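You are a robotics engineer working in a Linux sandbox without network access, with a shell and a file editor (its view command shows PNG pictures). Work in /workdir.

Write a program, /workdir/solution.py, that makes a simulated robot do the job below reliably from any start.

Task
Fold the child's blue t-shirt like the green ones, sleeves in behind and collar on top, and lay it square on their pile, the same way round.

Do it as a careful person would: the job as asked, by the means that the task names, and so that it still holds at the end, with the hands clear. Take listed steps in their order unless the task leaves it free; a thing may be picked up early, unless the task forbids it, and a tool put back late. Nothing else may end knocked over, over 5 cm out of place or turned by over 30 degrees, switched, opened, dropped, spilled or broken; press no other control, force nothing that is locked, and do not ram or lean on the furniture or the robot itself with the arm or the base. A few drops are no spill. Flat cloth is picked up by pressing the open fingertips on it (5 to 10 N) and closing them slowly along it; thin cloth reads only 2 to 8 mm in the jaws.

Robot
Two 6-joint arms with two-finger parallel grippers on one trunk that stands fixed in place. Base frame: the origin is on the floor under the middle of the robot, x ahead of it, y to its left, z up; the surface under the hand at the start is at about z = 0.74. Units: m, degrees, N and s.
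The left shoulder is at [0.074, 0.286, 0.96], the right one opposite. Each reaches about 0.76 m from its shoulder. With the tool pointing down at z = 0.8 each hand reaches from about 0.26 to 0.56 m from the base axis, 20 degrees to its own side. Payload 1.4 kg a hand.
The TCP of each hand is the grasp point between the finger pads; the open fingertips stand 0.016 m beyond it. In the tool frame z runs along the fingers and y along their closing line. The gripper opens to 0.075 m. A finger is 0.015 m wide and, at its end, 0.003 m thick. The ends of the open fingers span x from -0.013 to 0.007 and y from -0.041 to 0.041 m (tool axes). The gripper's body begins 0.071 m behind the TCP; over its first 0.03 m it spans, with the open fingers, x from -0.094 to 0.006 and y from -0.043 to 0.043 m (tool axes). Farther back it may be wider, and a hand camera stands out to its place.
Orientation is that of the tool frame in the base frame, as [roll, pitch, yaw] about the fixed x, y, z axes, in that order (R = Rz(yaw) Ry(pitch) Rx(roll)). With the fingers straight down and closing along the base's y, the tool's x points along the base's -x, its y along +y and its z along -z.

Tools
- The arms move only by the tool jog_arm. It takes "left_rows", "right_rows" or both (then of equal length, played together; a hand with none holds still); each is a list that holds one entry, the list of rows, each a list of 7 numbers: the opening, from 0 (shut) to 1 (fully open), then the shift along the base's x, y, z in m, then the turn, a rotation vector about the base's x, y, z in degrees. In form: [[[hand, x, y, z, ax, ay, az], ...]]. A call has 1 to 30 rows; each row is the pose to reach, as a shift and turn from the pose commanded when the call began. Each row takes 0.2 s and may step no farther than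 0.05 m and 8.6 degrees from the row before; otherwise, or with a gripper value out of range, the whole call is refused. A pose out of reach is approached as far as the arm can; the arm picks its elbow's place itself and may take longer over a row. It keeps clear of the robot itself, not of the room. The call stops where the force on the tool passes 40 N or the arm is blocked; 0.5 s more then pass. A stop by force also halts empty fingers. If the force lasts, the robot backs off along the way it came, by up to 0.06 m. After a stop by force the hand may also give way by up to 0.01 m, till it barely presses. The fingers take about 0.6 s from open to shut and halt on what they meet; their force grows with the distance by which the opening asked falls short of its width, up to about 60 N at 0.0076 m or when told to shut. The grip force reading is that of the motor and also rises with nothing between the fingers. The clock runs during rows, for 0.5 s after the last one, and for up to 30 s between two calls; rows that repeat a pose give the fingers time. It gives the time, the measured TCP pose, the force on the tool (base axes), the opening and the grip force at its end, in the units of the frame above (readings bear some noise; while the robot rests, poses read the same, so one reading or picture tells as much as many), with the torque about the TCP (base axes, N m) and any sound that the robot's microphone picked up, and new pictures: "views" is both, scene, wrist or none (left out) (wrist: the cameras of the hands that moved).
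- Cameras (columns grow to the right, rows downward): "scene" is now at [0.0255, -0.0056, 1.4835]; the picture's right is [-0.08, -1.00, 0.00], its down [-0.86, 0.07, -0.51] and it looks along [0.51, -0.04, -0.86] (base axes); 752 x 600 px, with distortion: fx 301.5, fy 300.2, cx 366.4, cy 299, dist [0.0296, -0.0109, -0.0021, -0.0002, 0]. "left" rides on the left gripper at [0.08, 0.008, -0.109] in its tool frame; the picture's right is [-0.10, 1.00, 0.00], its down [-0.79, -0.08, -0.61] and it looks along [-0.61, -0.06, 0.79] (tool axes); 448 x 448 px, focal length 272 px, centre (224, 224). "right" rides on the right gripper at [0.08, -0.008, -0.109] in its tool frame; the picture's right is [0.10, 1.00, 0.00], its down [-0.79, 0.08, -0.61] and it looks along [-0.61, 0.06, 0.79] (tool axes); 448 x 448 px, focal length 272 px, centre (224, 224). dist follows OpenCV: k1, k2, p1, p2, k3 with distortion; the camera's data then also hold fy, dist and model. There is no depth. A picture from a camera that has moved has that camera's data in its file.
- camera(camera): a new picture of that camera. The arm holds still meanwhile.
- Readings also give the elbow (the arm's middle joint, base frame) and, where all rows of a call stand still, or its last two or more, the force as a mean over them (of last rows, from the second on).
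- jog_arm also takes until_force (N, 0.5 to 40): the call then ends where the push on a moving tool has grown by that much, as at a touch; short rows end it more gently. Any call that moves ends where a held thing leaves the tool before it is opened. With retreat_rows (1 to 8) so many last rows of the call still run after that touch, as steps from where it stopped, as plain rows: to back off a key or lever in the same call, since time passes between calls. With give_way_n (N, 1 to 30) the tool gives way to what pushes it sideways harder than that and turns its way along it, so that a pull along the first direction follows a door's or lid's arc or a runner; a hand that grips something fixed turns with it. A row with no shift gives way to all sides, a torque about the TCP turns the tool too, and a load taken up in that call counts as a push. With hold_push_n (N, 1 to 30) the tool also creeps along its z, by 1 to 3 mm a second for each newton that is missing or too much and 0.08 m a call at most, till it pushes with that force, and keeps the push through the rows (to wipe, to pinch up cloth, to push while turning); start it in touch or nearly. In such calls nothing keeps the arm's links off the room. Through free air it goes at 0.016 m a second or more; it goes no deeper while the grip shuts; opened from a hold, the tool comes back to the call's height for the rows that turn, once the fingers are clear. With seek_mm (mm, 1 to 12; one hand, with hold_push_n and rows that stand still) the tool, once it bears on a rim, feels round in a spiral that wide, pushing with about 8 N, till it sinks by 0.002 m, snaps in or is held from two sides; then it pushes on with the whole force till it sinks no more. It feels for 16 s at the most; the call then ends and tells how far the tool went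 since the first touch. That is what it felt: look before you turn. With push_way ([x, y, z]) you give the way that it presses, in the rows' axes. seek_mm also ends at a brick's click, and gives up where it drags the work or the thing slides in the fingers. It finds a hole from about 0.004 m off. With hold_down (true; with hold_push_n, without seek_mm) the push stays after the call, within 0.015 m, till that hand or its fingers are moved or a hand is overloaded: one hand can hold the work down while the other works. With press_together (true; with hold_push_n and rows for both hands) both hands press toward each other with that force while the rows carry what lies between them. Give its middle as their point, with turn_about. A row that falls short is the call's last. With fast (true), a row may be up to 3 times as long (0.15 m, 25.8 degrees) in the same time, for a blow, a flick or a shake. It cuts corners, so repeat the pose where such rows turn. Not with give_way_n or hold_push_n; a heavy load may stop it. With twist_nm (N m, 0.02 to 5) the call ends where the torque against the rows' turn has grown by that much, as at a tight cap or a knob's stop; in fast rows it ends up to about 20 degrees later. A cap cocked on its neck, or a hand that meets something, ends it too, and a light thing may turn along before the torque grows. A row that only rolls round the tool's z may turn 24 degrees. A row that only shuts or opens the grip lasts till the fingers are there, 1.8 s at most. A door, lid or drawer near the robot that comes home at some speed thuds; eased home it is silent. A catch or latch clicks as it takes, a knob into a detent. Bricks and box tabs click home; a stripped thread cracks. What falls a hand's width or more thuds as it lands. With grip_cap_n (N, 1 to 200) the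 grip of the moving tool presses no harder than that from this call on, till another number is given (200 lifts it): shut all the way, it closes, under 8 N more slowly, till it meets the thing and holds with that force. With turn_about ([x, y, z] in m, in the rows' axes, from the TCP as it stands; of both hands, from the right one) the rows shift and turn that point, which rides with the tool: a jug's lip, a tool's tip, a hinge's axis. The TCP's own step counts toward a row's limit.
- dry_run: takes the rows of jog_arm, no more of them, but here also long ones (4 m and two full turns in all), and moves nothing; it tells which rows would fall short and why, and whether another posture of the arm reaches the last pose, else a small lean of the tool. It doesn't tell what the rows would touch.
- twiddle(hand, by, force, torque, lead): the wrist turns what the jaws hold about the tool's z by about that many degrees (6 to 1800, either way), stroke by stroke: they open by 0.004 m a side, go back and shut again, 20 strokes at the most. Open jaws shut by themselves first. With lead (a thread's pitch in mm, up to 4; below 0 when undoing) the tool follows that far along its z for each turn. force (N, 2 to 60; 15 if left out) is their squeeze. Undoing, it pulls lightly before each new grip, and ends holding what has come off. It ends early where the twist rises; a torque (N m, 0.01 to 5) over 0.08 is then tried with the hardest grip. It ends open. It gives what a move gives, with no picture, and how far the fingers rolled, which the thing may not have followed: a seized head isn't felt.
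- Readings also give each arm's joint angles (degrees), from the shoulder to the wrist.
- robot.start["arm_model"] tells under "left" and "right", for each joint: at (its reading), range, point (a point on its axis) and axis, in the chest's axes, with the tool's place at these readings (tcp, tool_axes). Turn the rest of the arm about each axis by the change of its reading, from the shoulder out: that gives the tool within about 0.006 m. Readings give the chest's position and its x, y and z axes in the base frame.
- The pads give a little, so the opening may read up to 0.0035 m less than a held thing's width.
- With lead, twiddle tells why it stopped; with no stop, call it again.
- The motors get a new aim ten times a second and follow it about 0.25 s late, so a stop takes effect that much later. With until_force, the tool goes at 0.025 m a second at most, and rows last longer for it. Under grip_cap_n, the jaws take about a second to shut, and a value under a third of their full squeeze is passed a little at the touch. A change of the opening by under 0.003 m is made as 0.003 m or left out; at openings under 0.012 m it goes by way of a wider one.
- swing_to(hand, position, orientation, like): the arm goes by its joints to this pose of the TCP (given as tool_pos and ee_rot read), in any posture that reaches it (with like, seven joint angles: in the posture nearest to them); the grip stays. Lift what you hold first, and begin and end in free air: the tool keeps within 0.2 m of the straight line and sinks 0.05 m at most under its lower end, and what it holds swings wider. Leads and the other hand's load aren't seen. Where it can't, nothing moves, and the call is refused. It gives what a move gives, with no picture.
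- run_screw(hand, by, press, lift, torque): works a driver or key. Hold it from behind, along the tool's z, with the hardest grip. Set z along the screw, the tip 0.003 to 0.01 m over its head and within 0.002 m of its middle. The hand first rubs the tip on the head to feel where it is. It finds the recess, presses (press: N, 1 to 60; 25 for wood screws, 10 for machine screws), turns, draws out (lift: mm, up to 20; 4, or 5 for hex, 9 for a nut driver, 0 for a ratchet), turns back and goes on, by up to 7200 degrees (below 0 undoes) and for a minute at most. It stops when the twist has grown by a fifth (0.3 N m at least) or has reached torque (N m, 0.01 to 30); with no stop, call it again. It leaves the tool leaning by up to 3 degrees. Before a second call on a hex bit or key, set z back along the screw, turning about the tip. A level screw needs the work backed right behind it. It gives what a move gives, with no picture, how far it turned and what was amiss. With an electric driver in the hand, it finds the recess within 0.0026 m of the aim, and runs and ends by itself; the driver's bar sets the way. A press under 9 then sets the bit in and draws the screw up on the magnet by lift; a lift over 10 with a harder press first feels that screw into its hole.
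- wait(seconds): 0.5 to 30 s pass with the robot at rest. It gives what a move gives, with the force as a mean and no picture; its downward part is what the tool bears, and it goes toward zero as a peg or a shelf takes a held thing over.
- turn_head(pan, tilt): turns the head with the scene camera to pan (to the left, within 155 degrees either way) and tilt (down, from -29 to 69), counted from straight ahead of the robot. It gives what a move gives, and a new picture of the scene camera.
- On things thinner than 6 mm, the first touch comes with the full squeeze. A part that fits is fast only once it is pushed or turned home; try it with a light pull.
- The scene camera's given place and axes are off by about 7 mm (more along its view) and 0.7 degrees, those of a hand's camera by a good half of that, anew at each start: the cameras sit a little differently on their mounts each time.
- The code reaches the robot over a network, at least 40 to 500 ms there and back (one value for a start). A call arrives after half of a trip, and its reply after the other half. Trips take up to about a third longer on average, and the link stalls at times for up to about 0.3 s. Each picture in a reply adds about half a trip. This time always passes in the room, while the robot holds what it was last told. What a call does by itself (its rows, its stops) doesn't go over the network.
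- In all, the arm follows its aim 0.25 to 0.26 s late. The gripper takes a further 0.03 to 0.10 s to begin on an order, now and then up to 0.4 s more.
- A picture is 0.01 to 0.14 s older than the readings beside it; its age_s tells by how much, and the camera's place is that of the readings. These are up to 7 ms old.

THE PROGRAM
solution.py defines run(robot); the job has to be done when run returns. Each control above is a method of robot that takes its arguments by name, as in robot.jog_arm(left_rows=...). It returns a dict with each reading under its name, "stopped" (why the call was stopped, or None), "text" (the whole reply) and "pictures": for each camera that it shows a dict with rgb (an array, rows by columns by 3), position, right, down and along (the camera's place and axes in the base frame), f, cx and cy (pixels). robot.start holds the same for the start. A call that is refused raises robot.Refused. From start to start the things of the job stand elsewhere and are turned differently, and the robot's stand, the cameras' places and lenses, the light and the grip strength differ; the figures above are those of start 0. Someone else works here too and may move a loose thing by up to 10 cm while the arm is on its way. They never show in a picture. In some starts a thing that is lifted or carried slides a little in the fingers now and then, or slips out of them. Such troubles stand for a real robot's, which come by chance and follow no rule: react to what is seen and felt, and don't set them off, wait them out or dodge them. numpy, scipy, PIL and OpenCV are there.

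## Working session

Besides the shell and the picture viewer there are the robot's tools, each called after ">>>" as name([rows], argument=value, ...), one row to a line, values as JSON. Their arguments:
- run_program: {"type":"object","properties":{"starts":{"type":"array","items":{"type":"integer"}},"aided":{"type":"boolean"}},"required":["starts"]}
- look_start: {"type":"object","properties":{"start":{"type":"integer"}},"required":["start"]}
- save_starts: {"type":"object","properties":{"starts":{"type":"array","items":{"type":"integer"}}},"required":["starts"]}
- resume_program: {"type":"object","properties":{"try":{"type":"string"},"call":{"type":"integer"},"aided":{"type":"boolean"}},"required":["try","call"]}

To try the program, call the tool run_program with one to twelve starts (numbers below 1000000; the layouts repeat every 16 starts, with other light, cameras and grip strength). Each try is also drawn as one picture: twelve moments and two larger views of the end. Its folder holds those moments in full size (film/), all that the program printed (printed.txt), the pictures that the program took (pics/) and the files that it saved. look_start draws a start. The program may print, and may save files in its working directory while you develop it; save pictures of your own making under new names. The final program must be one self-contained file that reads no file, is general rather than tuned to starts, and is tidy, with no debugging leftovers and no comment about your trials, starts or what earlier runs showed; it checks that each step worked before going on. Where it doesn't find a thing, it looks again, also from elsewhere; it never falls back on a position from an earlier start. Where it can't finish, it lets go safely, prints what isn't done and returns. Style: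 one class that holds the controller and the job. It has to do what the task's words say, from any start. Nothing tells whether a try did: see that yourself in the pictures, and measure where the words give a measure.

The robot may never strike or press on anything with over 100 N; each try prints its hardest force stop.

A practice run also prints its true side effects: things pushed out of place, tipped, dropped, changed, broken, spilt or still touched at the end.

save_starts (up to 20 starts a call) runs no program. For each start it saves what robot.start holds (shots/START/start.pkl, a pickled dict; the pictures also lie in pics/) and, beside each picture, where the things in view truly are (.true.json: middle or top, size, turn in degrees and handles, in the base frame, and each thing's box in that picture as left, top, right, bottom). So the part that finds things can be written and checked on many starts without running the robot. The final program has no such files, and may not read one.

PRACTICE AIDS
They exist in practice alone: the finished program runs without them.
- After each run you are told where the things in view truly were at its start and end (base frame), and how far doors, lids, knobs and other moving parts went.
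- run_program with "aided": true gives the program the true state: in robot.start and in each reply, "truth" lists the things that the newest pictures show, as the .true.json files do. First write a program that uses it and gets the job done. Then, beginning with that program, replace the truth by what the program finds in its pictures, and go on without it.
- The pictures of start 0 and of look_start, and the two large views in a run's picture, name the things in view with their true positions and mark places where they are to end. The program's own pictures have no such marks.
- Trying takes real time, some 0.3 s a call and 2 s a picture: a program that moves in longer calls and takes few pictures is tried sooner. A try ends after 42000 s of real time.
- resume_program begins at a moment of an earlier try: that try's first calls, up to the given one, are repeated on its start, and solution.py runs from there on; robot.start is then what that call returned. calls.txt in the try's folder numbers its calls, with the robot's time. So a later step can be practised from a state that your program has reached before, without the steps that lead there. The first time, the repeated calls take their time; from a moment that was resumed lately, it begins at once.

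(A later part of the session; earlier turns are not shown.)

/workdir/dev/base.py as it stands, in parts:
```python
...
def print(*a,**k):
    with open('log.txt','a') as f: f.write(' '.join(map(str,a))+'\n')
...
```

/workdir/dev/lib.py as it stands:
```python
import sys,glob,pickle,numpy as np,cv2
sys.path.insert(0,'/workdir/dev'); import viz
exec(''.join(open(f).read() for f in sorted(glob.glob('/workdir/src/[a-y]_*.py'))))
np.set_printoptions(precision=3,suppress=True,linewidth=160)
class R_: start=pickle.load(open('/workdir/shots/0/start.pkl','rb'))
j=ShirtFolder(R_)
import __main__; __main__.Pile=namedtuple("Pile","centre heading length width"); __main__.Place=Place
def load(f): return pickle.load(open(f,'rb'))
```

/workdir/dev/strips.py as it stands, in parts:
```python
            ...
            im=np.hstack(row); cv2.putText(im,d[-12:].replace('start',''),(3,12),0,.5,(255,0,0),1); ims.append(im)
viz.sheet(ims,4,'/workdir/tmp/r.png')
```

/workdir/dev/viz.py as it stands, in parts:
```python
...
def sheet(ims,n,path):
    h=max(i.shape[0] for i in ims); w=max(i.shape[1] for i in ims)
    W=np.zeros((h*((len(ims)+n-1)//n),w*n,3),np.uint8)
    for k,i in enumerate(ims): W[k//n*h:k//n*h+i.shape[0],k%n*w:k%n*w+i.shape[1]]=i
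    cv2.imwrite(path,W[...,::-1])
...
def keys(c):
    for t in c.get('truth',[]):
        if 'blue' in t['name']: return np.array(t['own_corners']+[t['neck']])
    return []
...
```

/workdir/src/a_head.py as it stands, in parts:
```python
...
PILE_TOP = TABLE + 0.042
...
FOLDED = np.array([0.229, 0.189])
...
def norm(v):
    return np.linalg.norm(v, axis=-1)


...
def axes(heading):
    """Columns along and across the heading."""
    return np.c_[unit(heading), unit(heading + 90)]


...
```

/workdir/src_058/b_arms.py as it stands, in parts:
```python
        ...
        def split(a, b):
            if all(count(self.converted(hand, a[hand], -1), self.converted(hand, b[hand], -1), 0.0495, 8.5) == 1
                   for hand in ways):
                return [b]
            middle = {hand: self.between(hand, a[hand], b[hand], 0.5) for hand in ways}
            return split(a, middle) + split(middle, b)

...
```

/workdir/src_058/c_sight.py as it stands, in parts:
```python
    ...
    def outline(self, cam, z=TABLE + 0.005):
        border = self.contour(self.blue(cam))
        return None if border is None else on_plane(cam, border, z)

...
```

```bash
cd /workdir; cat > dev/persp.py <<'E'
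"""how the apparent edges of a rigid packet change with the view"""
import sys,glob,re,ast; exec(open('/workdir/dev/lib.py').read())
def rigid(A,B):
    a,b=A[:,:2]@[1,1j],B[:,:2]@[1,1j]; r=((b-b.mean())*(a-a.mean()).conj()).sum(); r/=abs(r); return r,b.mean()-r*a.mean(),np.abs(b-b.mean()-r*(a-a.mean())).max()
D=[]
for run in sys.argv[1:]:
  for d in sorted(glob.glob(f'/workdir/runs/{run}_*')):
    K0=None
    for l in open(d+'/log.txt'):
        if m:=re.match(r'\s+pic(\d+)',l): n=int(m[1])
        if m:=re.match(r'SIGHT_PILE.*centre=\(\[\s*(\S+?)\s*,\s*(\S+?)\s*\]\), heading=(\S+?)\)',l): P=(np.array([float(m[1]),float(m[2])]),float(m[3]))
        if l.startswith('STACK  True'):
            rows=[]; K0=None; lastc=None
            for f in sorted(glob.glob(f'{d}/p*pkl')):
                if int(f.split('/')[-1][1:4])<n: continue
                c=load(f); K=viz.keys(c)
                if not len(K): continue
                if K0 is None: K0=K
                r,t,res=rigid(K0,K)
                if res>0.005: break
                e=r*complex(*P[0])+t; ctr=np.array([e.real,e.imag]); h=P[1]+np.degrees(np.angle(r))
                if ctr[0]<0.33 and ctr[1]<-0.4 or lastc is not None and norm(ctr-lastc)<0.02: continue
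                lastc=ctr; E=[]
                for z in(PILE_TOP+0.012,PILE_TOP+0.013):
                    L=(j.outline(c,z)-ctr)@axes(h); E.append(np.r_[L.max(0),-L.min(0)]-np.tile(FOLDED/2,2))
                rows.append((E[0]*1000,(E[0]-E[1])*1000))
            if len(rows)>1:
                D.append(np.array(rows)); print(d[-12:])
                for e,t in rows: print('   ',e.round(),t.round(2),(e[:2]+e[2:]).round())
for name,ks in(('collar',[0]),('fold',[2]),('sides',[1,3])):
    X=[];Y=[]
    for R in D:
        for k in ks:
            x=np.c_[np.maximum(R[:,1,k],0),np.minimum(R[:,1,k],0)]; X.append(x-x.mean(0)); Y.append(R[:,0,k]-R[:,0,k].mean())
    X=np.concatenate(X);Y=np.concatenate(Y); s=np.linalg.lstsq(X,Y)[0]; print(name,'z far,near over PILE_TOP',s+12,'res',(Y-X@s).std(),Y.std())
E
python dev/persp.py 058 059
```

```text
058_start200
    [-11.  -7.  -5.   5.] [ 0.67  0.1  -0.36  0.17] [-16.  -2.]
    [-10.  -4.  -6.  12.] [ 0.65 -0.68 -0.34  0.97] [-16.   8.]
    [-11.  -4.  -4.   8.] [ 0.9  -0.54 -0.6   0.82] [-15.   5.]
    [-13.  -5.  -2.   5.] [ 1.03 -0.33 -0.72  0.6 ] [-15.  -0.]
    [-13.  -5.  -3.   5.] [ 0.97 -0.36 -0.66  0.63] [-16.   0.]
058_start202
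    [-6.  1. -2.  1.] [ 0.65  0.29 -0.33 -0.02] [-8.  2.]
    [-3.  1. -3.  1.] [ 0.66  0.09 -0.35  0.18] [-6.  2.]
    [  2.   2. -10.   8.] [ 0.68 -0.55 -0.36  0.84] [-8. 10.]
058_start204
    [ -1.   9. -13.   8.] [ 0.65  0.1  -0.34  0.2 ] [-14.  17.]
    [  3.  10. -18.  12.] [ 0.68 -0.38 -0.37  0.68] [-14.  22.]
058_start205
    [-2.  1. -5.  4.] [ 0.65  0.25 -0.33  0.03] [-7.  5.]
    [-7.  5. -2. 11.] [ 0.69  0.74 -0.37 -0.44] [-9. 16.]
058_start208
    [-2.  3. -6.  4.] [ 0.67  0.24 -0.35  0.04] [-7.  8.]
    [-2.  9.  1. 13.] [ 0.46 -0.75 -0.13  1.05] [-1. 23.]
    [-5.  7.  2. 14.] [ 0.62 -0.72 -0.29  1.02] [-3. 21.]
058_start209
    [-16.   6.  -4.  -2.] [ 0.38 -0.5  -0.08  0.78] [-20.   4.]
    [-11.  15.  -6. -10.] [ 0.8  -0.83 -0.5   1.11] [-17.   5.]
    [-10.  18.  -8.  -9.] [ 0.8  -0.93 -0.5   1.22] [-18.   9.]
058_start211
    [-4.  4. -9.  2.] [ 0.6  -0.13 -0.29  0.42] [-14.   7.]
    [ -4.   9. -10.   2.] [ 0.52 -0.35 -0.21  0.64] [-14.  11.]
    [-10.   7.  -6.   6.] [ 0.79 -0.4  -0.48  0.69] [-16.  13.]
    [-9.  4. -5.  7.] [ 0.9  -0.31 -0.58  0.6 ] [-14.  11.]
    [-11.   3.  -5.   7.] [ 0.95 -0.24 -0.64  0.53] [-16.  10.]
    [-11.  -0.  -5.   5.] [ 0.97 -0.03 -0.66  0.32] [-16.   5.]
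    [-12.   1.  -5.   8.] [ 0.96 -0.28 -0.65  0.56] [-17.  10.]
058_start212
    [-10.  10.  -7.  13.] [ 0.64  0.08 -0.33  0.23] [-17.  23.]
    [-8. 13. -8. 23.] [ 0.63 -0.53 -0.31  0.86] [-16.  36.]
058_start213
    [-7.  9. -1. 17.] [ 0.26  0.88  0.07 -0.57] [-8. 26.]
    [-1. 15. -5. 14.] [ 0.76  1.17 -0.44 -0.86] [-7. 29.]
058_start214
    [-2. -1.  0.  0.] [ 0.66  0.18 -0.34  0.09] [-2. -1.]
    [2. 0. 0. 1.] [ 0.63 -0.13 -0.3   0.41] [2. 1.]
    [ 1.  3. -1.  3.] [ 0.88 -0.34 -0.55  0.62] [-0.  6.]
058_start229
    [-7. -3.  0. 27.] [ 0.27  0.89  0.05 -0.58] [-7. 24.]
    [-7. -1. -1. 21.] [ 0.95  0.75 -0.64 -0.45] [-8. 20.]
    [-7.  0.  0. 31.] [ 0.68  1.15 -0.36 -0.83] [-7. 31.]
059_start220
    [ 8. 10. -1. 12.] [ 0.67  0.02 -0.33  0.29] [ 7. 22.]
    [ 9. 17. -4. 14.] [ 0.45 -0.43 -0.11  0.75] [ 6. 31.]
    [10. 16. -2. 13.] [ 0.59 -0.4  -0.24  0.71] [ 8. 29.]
    [11. 15. -4. 13.] [ 0.61 -0.48 -0.26  0.8 ] [ 7. 29.]
    [12. 11. -2. 11.] [ 0.98 -0.24 -0.63  0.54] [10. 22.]
    [10. 11. -3. 13.] [ 1.01 -0.36 -0.66  0.67] [ 7. 24.]
    [ 7.  6. -0. 10.] [ 1.13  0.15 -0.79  0.15] [ 7. 17.]
059_start221
    [ 6. 11.  1. 16.] [ 0.67  0.14 -0.33  0.18] [ 7. 27.]
    [10. 10. -4. 18.] [ 0.37 -0.47 -0.03  0.79] [ 6. 29.]
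    [10. 15. -2. 13.] [ 0.7  -0.42 -0.36  0.73] [ 9. 28.]
059_start227
    [-1.  9.  1.  1.] [ 0.67  0.12 -0.35  0.16] [ 0. 10.]
    [ 1. 12.  2. -0.] [ 0.59 -0.21 -0.27  0.5 ] [ 3. 12.]
    [-3. 10.  5.  1.] [ 0.78 -0.4  -0.45  0.68] [ 3. 11.]
    [-5. 11.  5.  2.] [ 0.71 -0.53 -0.39  0.82] [-0. 13.]
    [-6.  9.  5.  2.] [ 0.84 -0.33 -0.52  0.61] [-0. 11.]
059_start230
    [-3. -3. -1. 21.] [ 0.66  0.1  -0.33  0.21] [-4. 18.]
    [ 4.  0. -8. 20.] [ 0.55 -0.5  -0.22  0.8 ] [-4. 20.]
    [  6.   4. -10.  16.] [ 0.71 -0.66 -0.38  0.97] [-4. 20.]
    [ 3.  3. -6. 13.] [ 0.84 -0.48 -0.51  0.78] [-3. 16.]
059_start241
    [-1. 14. -6. 14.] [ 0.44 -0.43 -0.13  0.73] [-7. 28.]
    [-2. 15. -5. 14.] [ 0.52 -0.34 -0.2   0.65] [-6. 29.]
    [  3.  19. -10.  12.] [ 0.39 -0.78 -0.07  1.09] [-7. 31.]
059_start245
    [-12.   5.   2.  14.] [ 0.3   0.84  0.01 -0.54] [-10.  19.]
    [-11.   6.  -1.  10.] [ 0.83  0.59 -0.52 -0.3 ] [-12.  16.]
    [ 1.  7. -8. 18.] [ 0.53 -0.72 -0.21  1.03] [-7. 25.]
059_start257
    [ 7. 28. -9. 14.] [ 0.4  -0.51 -0.07  0.85] [-2. 42.]
    [ 10.  41. -10.   7.] [ 0.85 -0.77 -0.52  1.11] [ 0. 48.]
    [ 14.  43. -14.  13.] [ 0.69 -0.94 -0.36  1.3 ] [ 0. 56.]
059_start261
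    [-10.   1.   2.  28.] [ 0.36  0.84 -0.04 -0.53] [-8. 29.]
    [-6.  0.  2. 24.] [ 0.77  0.69 -0.45 -0.39] [-4. 24.]
    [-5. -2.  1. 21.] [ 0.88  0.43 -0.56 -0.13] [-4. 18.]
    [-6.  1. -0. 16.] [ 0.53 -0.74 -0.21  1.04] [-6. 17.]
059_start273
    [ -9.  23. -14.  16.] [ 0.39 -0.54 -0.09  0.87] [-24.  39.]
    [-10.  22. -12.  12.] [ 0.6  -0.36 -0.3   0.69] [-22.  34.]
059_start277
    [-8.  8. -0. 10.] [ 0.32  0.86 -0.01 -0.57] [-9. 18.]
    [-7.  9.  2.  3.] [ 0.9   0.59 -0.58 -0.3 ] [-5. 12.]
    [-8.  8.  3.  4.] [ 0.94  0.45 -0.62 -0.16] [-6. 11.]
    [-0. 13. -1. 10.] [ 0.6  -0.71 -0.28  1.02] [-2. 23.]
059_start289
    [ 2.  0. -1. 18.] [ 0.49 -0.49 -0.17  0.78] [ 1. 18.]
    [ 1. -0.  1. 19.] [ 0.58 -0.35 -0.25  0.64] [ 2. 18.]
059_start293
    [-3.  1. -5. 28.] [ 0.55  0.6  -0.23 -0.29] [-9. 29.]
    [-2. -1. -6. 26.] [ 0.64  0.4  -0.33 -0.09] [-9. 25.]
    [-1. -1. -5. 24.] [ 0.71  0.32 -0.39 -0.02] [-6. 23.]
    [-2.  0. -9. 26.] [ 0.43 -0.75 -0.12  1.07] [-11.  27.]
collar z far,near over PILE_TOP [11.578 12.   ] res 2.50029326403366 2.501266125769001
fold z far,near over PILE_TOP [100.994   8.486] res 1.9638968641562302 2.0707609702190783
sides z far,near over PILE_TOP [16.576  2.423] res 2.1713956306700464 2.650124455009481
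```

```bash
cd /workdir; ls runs/059_start241/ | sed -n '/p07[4-9]/p;/p10[0-7]/p'; python - <<'E'
exec(open('/workdir/dev/lib.py').read())
ims=[]
for n in(74,76,78,100,101,103,104):
  for f in glob.glob(f'/workdir/runs/059_start241/p{n:03d}*'):
    c=load(f); im=np.ascontiguousarray(c['rgb'][180:520,330:752]); cv2.putText(im,str(n),(3,12),0,.5,(255,0,0),1); ims.append(im)
viz.sheet(ims,4,'/workdir/tmp/r.png')
E
grep -E 'pic(7[4-8]|10[0-4]) |SIGHT|PUSH' runs/059_start241/log.txt | sed -E 's/truth \[\[.*\]\] / /; s/([0-9]\.[0-9]{3})[0-9]+/\1/g' | tail -50 | head -36
```

```text
p074_scene_sight_pile.pkl
p076_scene_sight_pile.pkl
p078_scene_sight_pile.pkl
p079_scene_sight_pile.pkl
p101_scene_sight_pile.pkl
p102_scene_sight_pile.pkl
p104_scene_sight_pile.pkl
p105_scene_sight_pile.pkl
p107_scene_sight_pile.pkl
SIGHT_PILE  Place(centre=([ 0.149, -0.616]), heading=-45.431)
SIGHT_PILE  Place(centre=([ 0.148, -0.616]), heading=-45.288)
SIGHT_PILE  Place(centre=([ 0.149, -0.616]), heading=-45.396)
SIGHT_PILE  Place(centre=([ 0.148, -0.616]), heading=-45.581)
SIGHT_PILE  Place(centre=([ 0.148, -0.616]), heading=-45.276)
SIGHT_PILE  Place(centre=([ 0.148, -0.616]), heading=-45.437)
SIGHT_PILE  Place(centre=([ 0.149, -0.616]), heading=-45.311)
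SIGHT_PILE  Place(centre=([ 0.149, -0.616]), heading=-45.361)
SIGHT_PILE  Place(centre=([ 0.148, -0.616]), heading=-45.202)
SIGHT_PILE  Place(centre=([ 0.38 , -0.311]), heading=27.546)
   pic74  0.31 0.819 [([0.374, -0.317], 27.0), ([0.369, -0.315], 24.0)]
SIGHT_PILE  Place(centre=([ 0.386, -0.315]), heading=28.501)
PUSH_PILE [Place(centre=([ 0.149, -0.616]), heading=-45.431)] Place(centre=([ 0.327, -0.337]), heading=7.870)
   pic76  0.31 0.819 [([0.325, -0.338], 10.0), ([0.322, -0.331], 10.0)]
SIGHT_PILE  Place(centre=([ 0.222, -0.357]), heading=8.604)
PUSH_PILE [Place(centre=([ 0.149, -0.616]), heading=-45.431)] Place(centre=([ 0.162, -0.558]), heading=-32.009)
   pic78  0.31 0.82 [([0.352, -0.623], 15.0), ([0.343, -0.595], 10.0)]
SIGHT_PILE  Place(centre=([ 0.368, -0.595]), heading=15.139)
PUSH_PILE [Place(centre=([ 0.149, -0.616]), heading=-45.431)] Place(centre=([ 0.108, -0.596]), heading=-24.515)
SIGHT_PILE  Place(centre=([ 0.123, -0.591]), heading=-7.193)
PUSH_PILE [Place(centre=([ 0.149, -0.616]), heading=-45.431)] Place(centre=([ 0.082, -0.584]), heading=-17.389)
SIGHT_PILE  Place(centre=([ 0.096, -0.586]), heading=-7.937)
PUSH_PILE [Place(centre=([ 0.149, -0.616]), heading=-45.431)] Place(centre=([ 0.068, -0.581]), heading=-14.688)
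SIGHT_PILE  Place(centre=([ 0.081, -0.584]), heading=-6.455)
PUSH_PILE [Place(centre=([ 0.149, -0.616]), heading=-45.431)] Place(centre=([ 0.048, -0.581]), heading=-13.891)
SIGHT_PILE  Place(centre=([ 0.064, -0.593]), heading=1.708)
PUSH_PILE [Place(centre=([ 0.149, -0.616]), heading=-45.431)] Place(centre=([ 0.032, -0.592]), heading=-6.944)
SIGHT_PILE  Place(centre=([ 0.046, -0.591]), heading=-2.242)
PUSH_PILE [Place(centre=([ 0.149, -0.616]), heading=-45.431)] Place(centre=([ 0.083, -0.596]), heading=-16.214)
SIGHT_PILE  Place(centre=([ 0.084, -0.594]), heading=2.788)
SIGHT_PILE  Place(centre=([ 0.084, -0.594]), heading=2.789)
PUSH_PILE [Place(centre=([ 0.149, -0.616]), heading=-45.431)] Place(centre=([ 0.047, -0.594]), heading=-6.515)
   pic101  0.31 0.82 [([0.038, -0.588], -19.0), ([0.051, -0.568], -25.0)]
   pic102  0.31 0.82 []
SIGHT_PILE  Place(centre=([ 0.055, -0.592]), heading=-2.616)
PUSH_PILE [Place(centre=([ 0.149, -0.616]), heading=-45.431)] Place(centre=([ 0.029, -0.59 ]), heading=-9.140)
```

View /workdir/tmp/r.png

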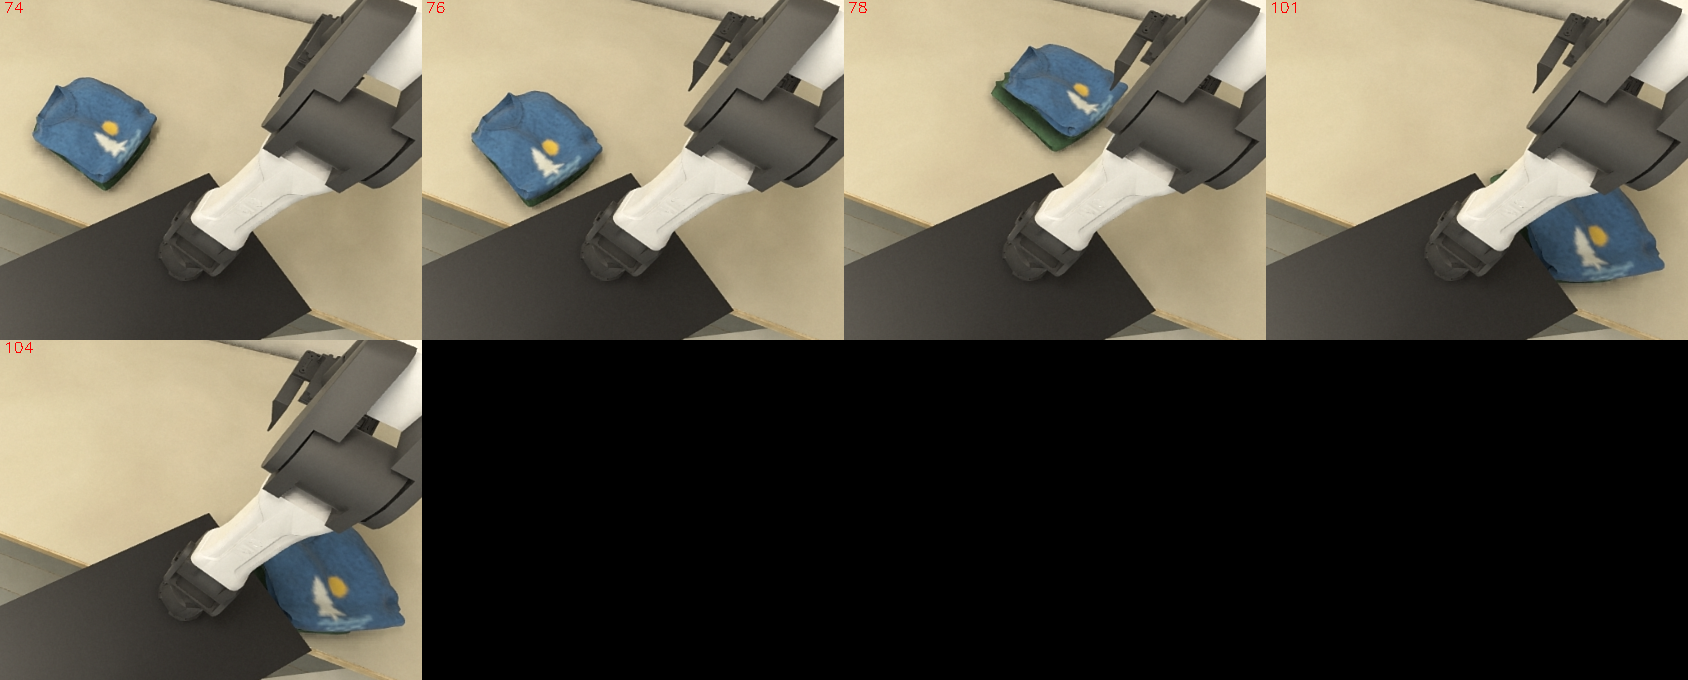

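```bash
cd /workdir; wc -l src/*.py; cat src/a_head.py src/b_arms.py
```

```text
  138 src/a_head.py
  266 src/b_arms.py
  240 src/c_sight.py
  153 src/d_fit.py
  185 src/e_spread.py
  146 src/f_fold.py
  279 src/g_pile.py
   86 src/h_job.py
    4 src/z_run.py
 1497 total
"""Folds the blue t-shirt and lays it on the pile of green ones."""
import itertools
import math
import re
from collections import namedtuple

import cv2
import numpy as np
from scipy.ndimage import map_coordinates
from scipy.optimize import least_squares
from scipy.spatial.transform import Rotation

HANDS = ("left", "right")
SIDE = {"left": 1, "right": -1}
OTHER = {"left": "right", "right": "left"}
ARM_BASE = {"left": np.array([0.06, 0.3]), "right": np.array([0.06, -0.3])}
PLATE = np.array([0.15, 0.41, 0.885])
TABLE = 0.74
PILE_TOP = TABLE + 0.042
UP = np.array([0.0, 0.0, 1.0])
FINGERTIP = np.array([-0.003, 0.0, 0.016])
WRIST = np.array([-0.044, 0.0, -0.1663])
JAW = 0.075
# How far from its base an arm pinches well.
REACH = 0.66
# Balls (tool frame, radius) that cover fingers, gripper body, wrist and hand camera.
HAND_BALLS = np.array([
    [-0.004, 0, 0.004, 0.018], [-0.02, 0, -0.04, 0.04], [-0.044, 0, -0.085, 0.06],
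    [-0.044, 0, -0.13, 0.035], [-0.044, 0, -0.166, 0.04], [0.085, 0, -0.112, 0.022],
    [0.04, 0, -0.12, 0.012]])
BODY_CORNERS = np.array([[x, y, -0.071] for x in (-0.094, 0.006) for y in (-0.043, 0.043)])

# The shirt lying flat, as (toward the hem, across). One half: neck point, sleeve top, sleeve bottom, armpit, hem corner.
HALF_PATTERN = np.array([[-0.21, 0.05], [-0.122, 0.236], [-0.038, 0.197], [-0.045, 0.152], [0.213, 0.15]])
PATTERN = np.r_[HALF_PATTERN, HALF_PATTERN[::-1] * [1, -1], [[-0.195, 0]]]
NECK, SLEEVE, CUFF, ARMPIT, HEM = ([k, 9 - k] for k in range(5))
FOLD_COST = 0.12
HANG = 1.19
# Length and width of a folded shirt, and how far from the middle the sides are folded to give that width.
FOLDED = np.array([0.229, 0.189])
SLEEVE_FOLD = 0.091
HEM_FOLD = 0.101
# How far toward the collar a sleeve's end is laid, and how far beyond the hem the shoulders.
SLEEVE_UP = 0.02
OVERLAP = 0.032
VIEWS = [(0, 58), (-25, 62), (25, 62), (0, 45)]
# Postures of the left hand, like those of the work, that are shown to the camera: x, y, heading and lean.
POSTURES = [(0.48, 0.45, 10, 0), (0.66, 0.4, -10, 45), (0.66, 0.28, -30, 45), (0.66, 0.25, -60, 50), (0.5, 0.08, -90, 30),
            (0.3, 0.04, -90, 65), (0.48, 0.1, -70, 0), (0.34, 0.24, -10, 0), (0.3, 0.34, -10, 15), (0.54, 0.28, 90, 30)]
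# Hangs to spread the shirt in one attempt, the flaw accepted in each attempt, and seconds after which the last begins.
TURNS = 14
ALLOWED_FLAWS = (0.9, 0.95, 1.0, 1.0, 1.2, np.inf, np.inf)
PATIENCE = 1800

# The middle of a folded shirt and the bearing of its collar.
Place = namedtuple("Place", "centre heading")
# The places along which the pile is pushed, the edge that is pushed, where along it, and how the hand is held.
Push = namedtuple("Push", "places face aside style")
# The hand's heading against the push, its lean, and a cost.
Style = namedtuple("Style", "facing lean cost")
PUSH_STYLES = (Style(180, -10, 0.3), Style(0, 47, 0.9))
# The greatest slant of a push at which the fingertips don't slip along the pile's edge.
SLANT = 5


def norm(v):
    return np.linalg.norm(v, axis=-1)


def unit(degrees):
    return np.array([math.cos(math.radians(degrees)), math.sin(math.radians(degrees))])


def axes(heading):
    """Columns along and across the heading."""
    return np.c_[unit(heading), unit(heading + 90)]


def bearing(v):
    return math.degrees(math.atan2(v[1], v[0]))


def wrap(degrees, period=360):
    return (degrees + period / 2) % period - period / 2


def at(p, z):
    return np.array([p[0], p[1], z])


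def turn(axis, degrees):
    return cv2.Rodrigues(np.multiply(axis, math.radians(degrees)))[0]


def tool(heading=0.0, lean=0.0):
    """Fingers down, leant toward the heading and closing across it."""
    return turn(UP, heading) @ turn([0, 1, 0], -lean) @ np.diag([-1.0, 1, -1])


def project(cam, points):
    d = np.asarray(points, float) - cam["position"]
    z = np.maximum(d @ np.array(cam["along"]), 1e-3)
    x, y = d @ np.array(cam["right"]) / z, d @ np.array(cam["down"]) / z
    if "dist" in cam:
        k1, k2, p1, p2, k3 = cam["dist"]
        r2 = np.minimum(x * x + y * y, 4)
        g = 1 + k1 * r2 + k2 * r2 ** 2 + k3 * r2 ** 3
        x, y = (x * g + 2 * p1 * x * y + p2 * (r2 + 2 * x * x),
                y * g + p1 * (r2 + 2 * y * y) + 2 * p2 * x * y)
    return np.stack([cam["cx"] + cam["f"] * x, cam["cy"] + cam.get("fy", cam["f"]) * y], -1)


def on_plane(cam, pixels, z):
    lens = np.array([[cam["f"], 0, cam["cx"]], [0, cam.get("fy", cam["f"]), cam["cy"]], [0, 0, 1.0]])
    xy = cv2.undistortPoints(np.asarray(pixels, float).reshape(-1, 1, 2), lens,
                             np.array(cam.get("dist", np.zeros(5)), float)).reshape(-1, 2)
    ray = xy[:, :1] * cam["right"] + xy[:, 1:] * cam["down"] + cam["along"]
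    length = (z - cam["position"][2]) / np.minimum(ray[:, 2], -0.05)
    return (cam["position"] + ray * length[:, None])[:, :2]


class ShirtFolder:
    """Controller and job."""

    def __init__(self, robot):
        self.robot = robot
        self.reading = robot.start
        self.opening = {hand: 1.0 for hand in HANDS}
        self.joint_error = {hand: np.zeros(6) for hand in HANDS}
        self.camera_error = np.zeros(6)
        self.aim = {hand: self.pose(hand) for hand in HANDS}
        self.table = self.pile = self.home = self.cam = None
        self.origin = self.front = None
        self.heading = 0.0
        self.released = {hand: np.zeros(2) for hand in HANDS}
        self.missed, self.jammed = [], []
        self.random = np.random.default_rng(0)

    # ---------------------------------------------------------------- arm model

    @staticmethod
    def azimuth(hand, p):
        return bearing(np.asarray(p)[:2] - ARM_BASE[hand])

    @staticmethod
    def joints(hand, tip, frame):
        """The six joint angles for a fingertip pose, and how far the arm is stretched."""
        x, y, z = (tip + frame @ (WRIST - FINGERTIP) - at(ARM_BASE[hand], 0.96)).tolist()
        swing = math.atan2(y, x)
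        c, s = math.cos(swing), math.sin(swing)
        out, across, up = (np.array([[c, s, 0], [-s, c, 0], [0, 0, 1]]) @ frame).tolist()
        yaw, pitch = math.asin(max(-1, min(1, across[2]))), math.atan2(out[2], -up[2])
        c, s = math.cos(pitch), math.sin(pitch)
        roll = math.atan2(c * out[1] + s * up[1], -c * out[0] - s * up[0])
        r, h = math.hypot(x, y) - 0.02 - 0.074 * s, z + 0.074 * c
        stretch, upper, fore = math.hypot(r, h), 0.264, 0.2522
        d, line = max(0.05, min(stretch, upper + fore - 1e-6)), math.atan2(r, h)
        shoulder = line - math.acos((upper ** 2 + d * d - fore ** 2) / (2 * upper * d))
        elbow = line + math.acos((fore ** 2 + d * d - upper ** 2) / (2 * fore * d)) + 0.2402 - shoulder
        return np.degrees([swing, shoulder, elbow, math.pi - pitch - shoulder - elbow, yaw, roll]), stretch

    def converted(self, hand, pose, way):
        """A pose as the motors read it turned into the true one (way 1), or the reverse (way -1)."""
        q = self.joints(hand, *pose[:2])[0] + way * self.joint_error[hand]
        slopes, lengths = np.radians([90, q[1], q[1] + q[2], q[1:4].sum()]) - [0, 0, 0.2402, 0], [0.02, 0.264, 0.2522, 0.074]
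        frame = tool(q[0], 180 - q[1:4].sum()) @ turn([1, 0, 0], -q[4]) @ turn(UP, q[5])
        wrist = at(ARM_BASE[hand] + np.sin(slopes) @ lengths * unit(q[0]), 0.96 + np.cos(slopes) @ lengths)
        return wrist + frame @ (FINGERTIP - WRIST), frame, *pose[2:]

    def slack(self, hand, tip, frame):
        """About how many degrees a pose lies inside the arm's limits."""
        q, stretch = self.joints(hand, tip, frame)
        q, longest = q - self.joint_error[hand], 0.512 - 0.0007 * max(self.joint_error[hand][2], 0)
        return min((longest - stretch) * 500, 140 - abs(q[0]), 118 - q[1], q[1] + 88, 170 - q[2],
                   88 - abs(q[3]), 80 - abs(q[4]), 118 - abs(q[5]))

    def leant(self, hand, tip, frame, margin=4, heading=None):
        """The frame, leant (outward, or toward a heading) no more than it takes to reach the tip."""
        axis = at(unit((self.azimuth(hand, tip) if heading is None else heading) - 90), 0)
        best, most = frame, -np.inf
        for lean in sorted(range(-60, 111, 2), key=lambda a: abs(a - 0.1)):
            candidate = turn(axis, lean) @ frame
            slack = self.slack(hand, tip, candidate)
            if slack >= margin:
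                return candidate
            if slack > most:
                best, most = candidate, slack
        return best

    def balls(self, hand, tip, frame):
        """Balls that cover the hand and the arm."""
        q, _ = self.joints(hand, tip, frame)
        out = at(unit(q[0]), 0)

        def link(degrees):
            return out * np.sin(np.radians(degrees)) + UP * np.cos(np.radians(degrees))

        shoulder = at(ARM_BASE[hand], 0.96) + 0.02 * out
        elbow = shoulder + 0.264 * link(q[1])
        crook = elbow + 0.06 * link(q[1] + q[2] - 90)
        wrist = crook + 0.245 * link(q[1] + q[2])
        centres = tip + (HAND_BALLS[:, :3] - FINGERTIP) @ frame.T
        arm = [(centres[4] + 0.045 * link(q[1:4].sum() - 90), 0.04), (wrist, 0.048), (elbow, 0.05),
               ((elbow + shoulder) / 2, 0.04)] + [(wrist + (crook - wrist) * k / 4, 0.04) for k in (1, 2, 3, 4)]
        return np.r_[np.c_[centres, HAND_BALLS[:, 3]], [[*centre, radius] for centre, radius in arm]]

    def clearance(self, poses):
        """The least room between the arms, the robot's mounting plate and the table."""
        left, right = (self.balls(hand, at(tip, max(tip[2], TABLE)), frame)
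                       for hand, (tip, frame, *_) in {**self.aim, **poses}.items())
        both = np.r_[left[1:9], right[1:9]]
        arms = (norm(left[:, None, :3] - right[None, :, :3]) - left[:, None, 3] - right[None, :, 3]).min()
        plate = norm(np.maximum(np.abs(both[:, :3] - (PLATE[2] - 0.015) * UP) - at(PLATE, 0.015), 0)) - both[:, 3]
        rear = np.r_[left[4:9], right[4:9]]
        return min(arms - 0.02, plate.min(), (rear[:, 2] - rear[:, 3]).min() - TABLE)

    @staticmethod
    def nudged(tip, frame):
        """A tip in the air, shifted a little where the hand would graze the table or the mounting plate."""
        centres, radii = tip + (HAND_BALLS[2:, :3] - FINGERTIP) @ frame.T, HAND_BALLS[2:, 3]
        apart = norm(np.maximum(np.abs(centres[:, 1:] - [0, PLATE[2] - 0.015]) - [PLATE[1], 0.015], 0))
        ahead = (PLATE[0] + np.sqrt(np.abs(radii ** 2 - apart ** 2)) - centres[:, 0])[apart < radii].max(initial=0)
        up = TABLE - (centres[2:, 2] - radii[2:]).min()
        return tip + np.clip([ahead, 0, up], 0, 0.02) * (tip[2] > TABLE + 0.005)

    # ---------------------------------------------------------------- moving

    def pose(self, hand):
        """Where the fingertips truly are, and the tool's frame."""
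        frame = Rotation.from_euler("xyz", self.reading[hand + "_ee_rot"], degrees=True).as_matrix()
        return self.converted(hand, (self.reading[hand + "_tool_pos"] + frame @ FINGERTIP, frame), 1)

    def tip(self, hand):
        return self.pose(hand)[0]

    def holds(self, hand):
        return self.opening[hand] == 0 and 0.0008 < self.reading[hand + "_gripper_width"] < 0.025

    def between(self, hand, a, b, share):
        """A pose on the way from a to b; big turns go round the way that the wrist can."""
        change = Rotation.from_matrix(b[1] @ a[1].T).as_rotvec(degrees=True)
        if norm(change) > 90:
            ends = [self.joints(hand, *pose[:2])[0][5] for pose in (a, b)]
            middle = self.joints(hand, (a[0] + b[0]) / 2, turn(change, 0.5) @ a[1])[0][5]
            if abs(middle - np.mean(ends)) > 100:
                change *= 1 - 360 / norm(change)
        return a[0] + (b[0] - a[0]) * share, turn(change, share) @ a[1], b[2]

    def rows(self, ways, step=0.044):
        """Cuts ways, lists of (tip, frame[, opening[, rows]]) for each hand, into reachable rows."""
        def count(a, b, shift, degrees):
            change = np.degrees(Rotation.from_matrix(b[1] @ a[1].T).magnitude())
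            return math.ceil(max(norm(b[0] - a[0] - (b[1] - a[1]) @ FINGERTIP) / shift, change / degrees, 1))

        def split(a, b):
            if all(count(self.converted(hand, a[hand], -1), self.converted(hand, b[hand], -1), 0.0495, 8.5) == 1
                   for hand in ways):
                return [b]
            middle = {hand: self.between(hand, a[hand], b[hand], 0.5) for hand in ways}
            return split(a, middle) + split(middle, b)

        rows = [{hand: (*self.aim[hand], self.opening[hand]) for hand in ways}]
        for stage in zip(*ways.values()):
            start, goal, least = rows[-1], {}, 1
            for hand, (tip, frame, *more) in zip(ways, stage):
                opening = more[0] if more and more[0] is not None else start[hand][2]
                goal[hand] = (np.asarray(tip, float), self.leant(hand, tip, frame, 2), opening)
                least = max([least] + more[1:])
            n = max([least] + [count(start[hand], goal[hand], step, 8) for hand in ways])
            for k in range(1, n + 1):
                row = {}
                for hand in ways:
                    tip, frame, opening = self.between(hand, start[hand], goal[hand], k / n)
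                    frame = self.leant(hand, tip, frame, 1)
                    row[hand] = (self.nudged(tip, frame), frame, opening)
                rows += split(rows[-1], row)
        return rows[1:]

    def orders(self, rows):
        """The rows as the robot takes them."""
        orders = {}
        for hand in rows[0]:
            (tip0, frame0), table, last = self.converted(hand, self.aim[hand], -1), [], np.zeros(3)
            for tip, frame, opening in (self.converted(hand, row[hand], -1) for row in rows):
                change = Rotation.from_matrix(frame @ frame0.T).as_rotvec(degrees=True)
                last = change * (1 - 360 / norm(change)) if norm(change - last) > 180 else change
                table.append([float(opening), *(tip - tip0 - (frame - frame0) @ FINGERTIP).tolist(), *last.tolist()])
            orders[hand + "_rows"] = [table]
        return orders

    def move(self, ways, step=0.044, **options):
        """Plays the ways, less than half a turn in each call; tells whether the arms got through them."""
        rows = self.rows(ways, step)
        while rows:
            batch = list(itertools.takewhile(
                lambda row: all(np.trace(row[hand][1] @ self.aim[hand][1].T) > -0.9 for hand in row), rows[:30]))
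            orders, rows = self.orders(batch), rows[len(batch):]
            for hand, (tip, frame, opening) in batch[-1].items():
                self.aim[hand], self.opening[hand] = (tip, frame), opening
            self.reading = self.robot.jog_arm(**orders, **options)
            short = re.search(r"out of reach.*?row (\d+)", self.reading["text"])
            if self.reading["stopped"] or short and int(short[1]) < len(batch):
                for hand in ways:
                    self.aim[hand] = self.pose(hand)
                    if (width := self.reading[hand + "_gripper_width"]) > 0.012:
                        self.opening[hand] = min(1.0, width / JAW)
                return False
        return True

    @staticmethod
    def rest_pose(hand):
        return np.array([0.2, 0.55 * SIDE[hand], 0.98]), tool(60 * SIDE[hand], 10)

    def way_to_rest(self, hand, tip, frame):
        high = max(tip[2] + 0.01, 0.87)
        middle, turned, _ = self.between(hand, (at(tip, high), frame, 0), (*self.rest_pose(hand), 0), 0.5)
        middle[0] = max(middle[0], 0.32)
        return [(at(tip, high), frame), (middle, turned), self.rest_pose(hand)]

    def rest(self, *hands):
        """Takes the hands up and out of the scene camera's view, one by one if they are in each other's way."""
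        for group in [hands] + [[hand] for hand in hands] * 2:
            group = [hand for hand in group if norm(self.aim[hand][0] - self.rest_pose(hand)[0]) > 0.03]
            if group:
                self.move({hand: self.way_to_rest(hand, *self.aim[hand]) for hand in group})
        for hand in hands:
            if norm(self.tip(hand) - self.aim[hand][0]) > 0.006:
                self.aim[hand] = self.pose(hand)

    def fits(self, rows):
        """Whether the rows are in reach and keep the arms off the table, the mounting plate and each other."""
        return all(self.clearance(row) > -0.01 and min(self.slack(hand, *row[hand][:2]) for hand in row) > -1
                   for row in rows)

    def is_free(self, ways):
        """Whether the ways fit, and the robot agrees that it can follow them."""
        rows = self.rows(ways)
        if not self.fits(rows):
            return False
        stride = math.ceil(len(rows) / 29)
        sample = rows[stride - 1:-1:stride] + rows[-1:]
        try:
            return "fall short" not in self.robot.dry_run(**self.orders(sample))["text"]
        except self.robot.Refused:
            return False

    def grips(self, hand, p, heading, strictness):
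        """Poses that pinch at p with level fingertips, with their costs, best first.

        The jaws should close across the heading; the strictness tells how much it matters which way round the hand is.
        """
        tip, found = at(p, TABLE), []
        for way, lean in itertools.product(self.azimuth(hand, p) + np.arange(-110, 111, 10), (0, 24)):
            frame = self.leant(hand, tip + 0.02 * UP, tool(way, lean), 5, way)
            camera = tip + frame @ (HAND_BALLS[5, :3] - FINGERTIP)
            if self.slack(hand, tip, frame) > 2 and camera[2] - HAND_BALLS[5, 3] > TABLE + 0.003:
                cost = abs(wrap(way - heading, 180)) + strictness * abs(way - heading) + 40 * (1 + frame[2, 2])
                found.append((cost, (tip, frame)))
        return sorted(found, key=lambda grip: grip[0])

    def way_to(self, hand, tip, frame, opening):
        near, turned, _ = self.between(hand, (*self.aim[hand], opening), (tip, frame, opening), 0.8)
        middle, halfway, _ = self.between(hand, (*self.aim[hand], opening), (tip, frame, opening), 0.45)
        high = max(0.89, tip[2] + 0.1)
        return [(np.maximum(middle, [0.32, -1, high]), halfway, opening),
                (np.maximum(near, [min(0.28, tip[0]), -1, high]), turned),
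                (tip + 0.07 * UP, frame), (tip + 0.02 * UP, frame)]

    def pressed(self, hand, tip, push):
        """Where to aim so that the soft arm presses on the tip's place with about that force."""
        depth = push * norm(tip[:2] - ARM_BASE[hand]) / 170
        return tip - at(unit(self.azimuth(hand, tip)), 0) * (0.65 * depth + 0.004) + UP * (0.003 - depth)

    def can_pinch(self, poses, then):
        """Whether the hands can pinch at the poses and go on along their ways."""
        return self.is_free({hand: self.way_to(hand, tip, frame, 0.5) + [(self.pressed(hand, tip, 5), frame, None, 3)]
                             + then[hand] for hand, (tip, frame) in poses.items()})

    def pinch(self, poses, opening=0.5, push=5.0):
        """Presses the open fingertips on the cloth and shuts them slowly along it; tells whether all hands hold."""
        ways = {hand: self.way_to(hand, tip, frame, opening) for hand, (tip, frame) in poses.items()}
        if (not self.move(ways) or any(norm(self.tip(hand) - self.aim[hand][0]) > 0.02 for hand in poses)
                or self.has_moved(self.blue)):
            return False
        for hand, (tip, frame) in poses.items():
            widths = [opening] * 2 + [opening * max(k, 0) / 6 for k in range(6, -2, -1)]
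            ways[hand] = [(self.pressed(hand, tip, 0), frame)] + [
                (self.pressed(hand, tip, push) + 0.0025 * UP * (k % 2), frame, width) for k, width in enumerate(widths)]
        return self.move(ways) and all(map(self.holds, poses))

    def carry(self, ways, step=0.044):
        """Moves what the hands hold; tells whether they got through with it."""
        return self.move(ways, step) and all(map(self.holds, ways))

    def let_go(self, sweeps, opening=0.22):
        """Opens a little, strokes the cloth's edge flat along each hand's sweep and goes to rest."""
        ways = {}
        for hand, sweep in sweeps.items():
            tip, frame = self.aim[hand]
            end = tip + at(sweep, 0.002)
            ways[hand] = [(tip, frame, opening, 2), (end, frame, None, 2)] + self.way_to_rest(hand, end, frame)
            self.released[hand] = tip[:2]
        self.move(ways)
        self.rest(*sweeps)
```

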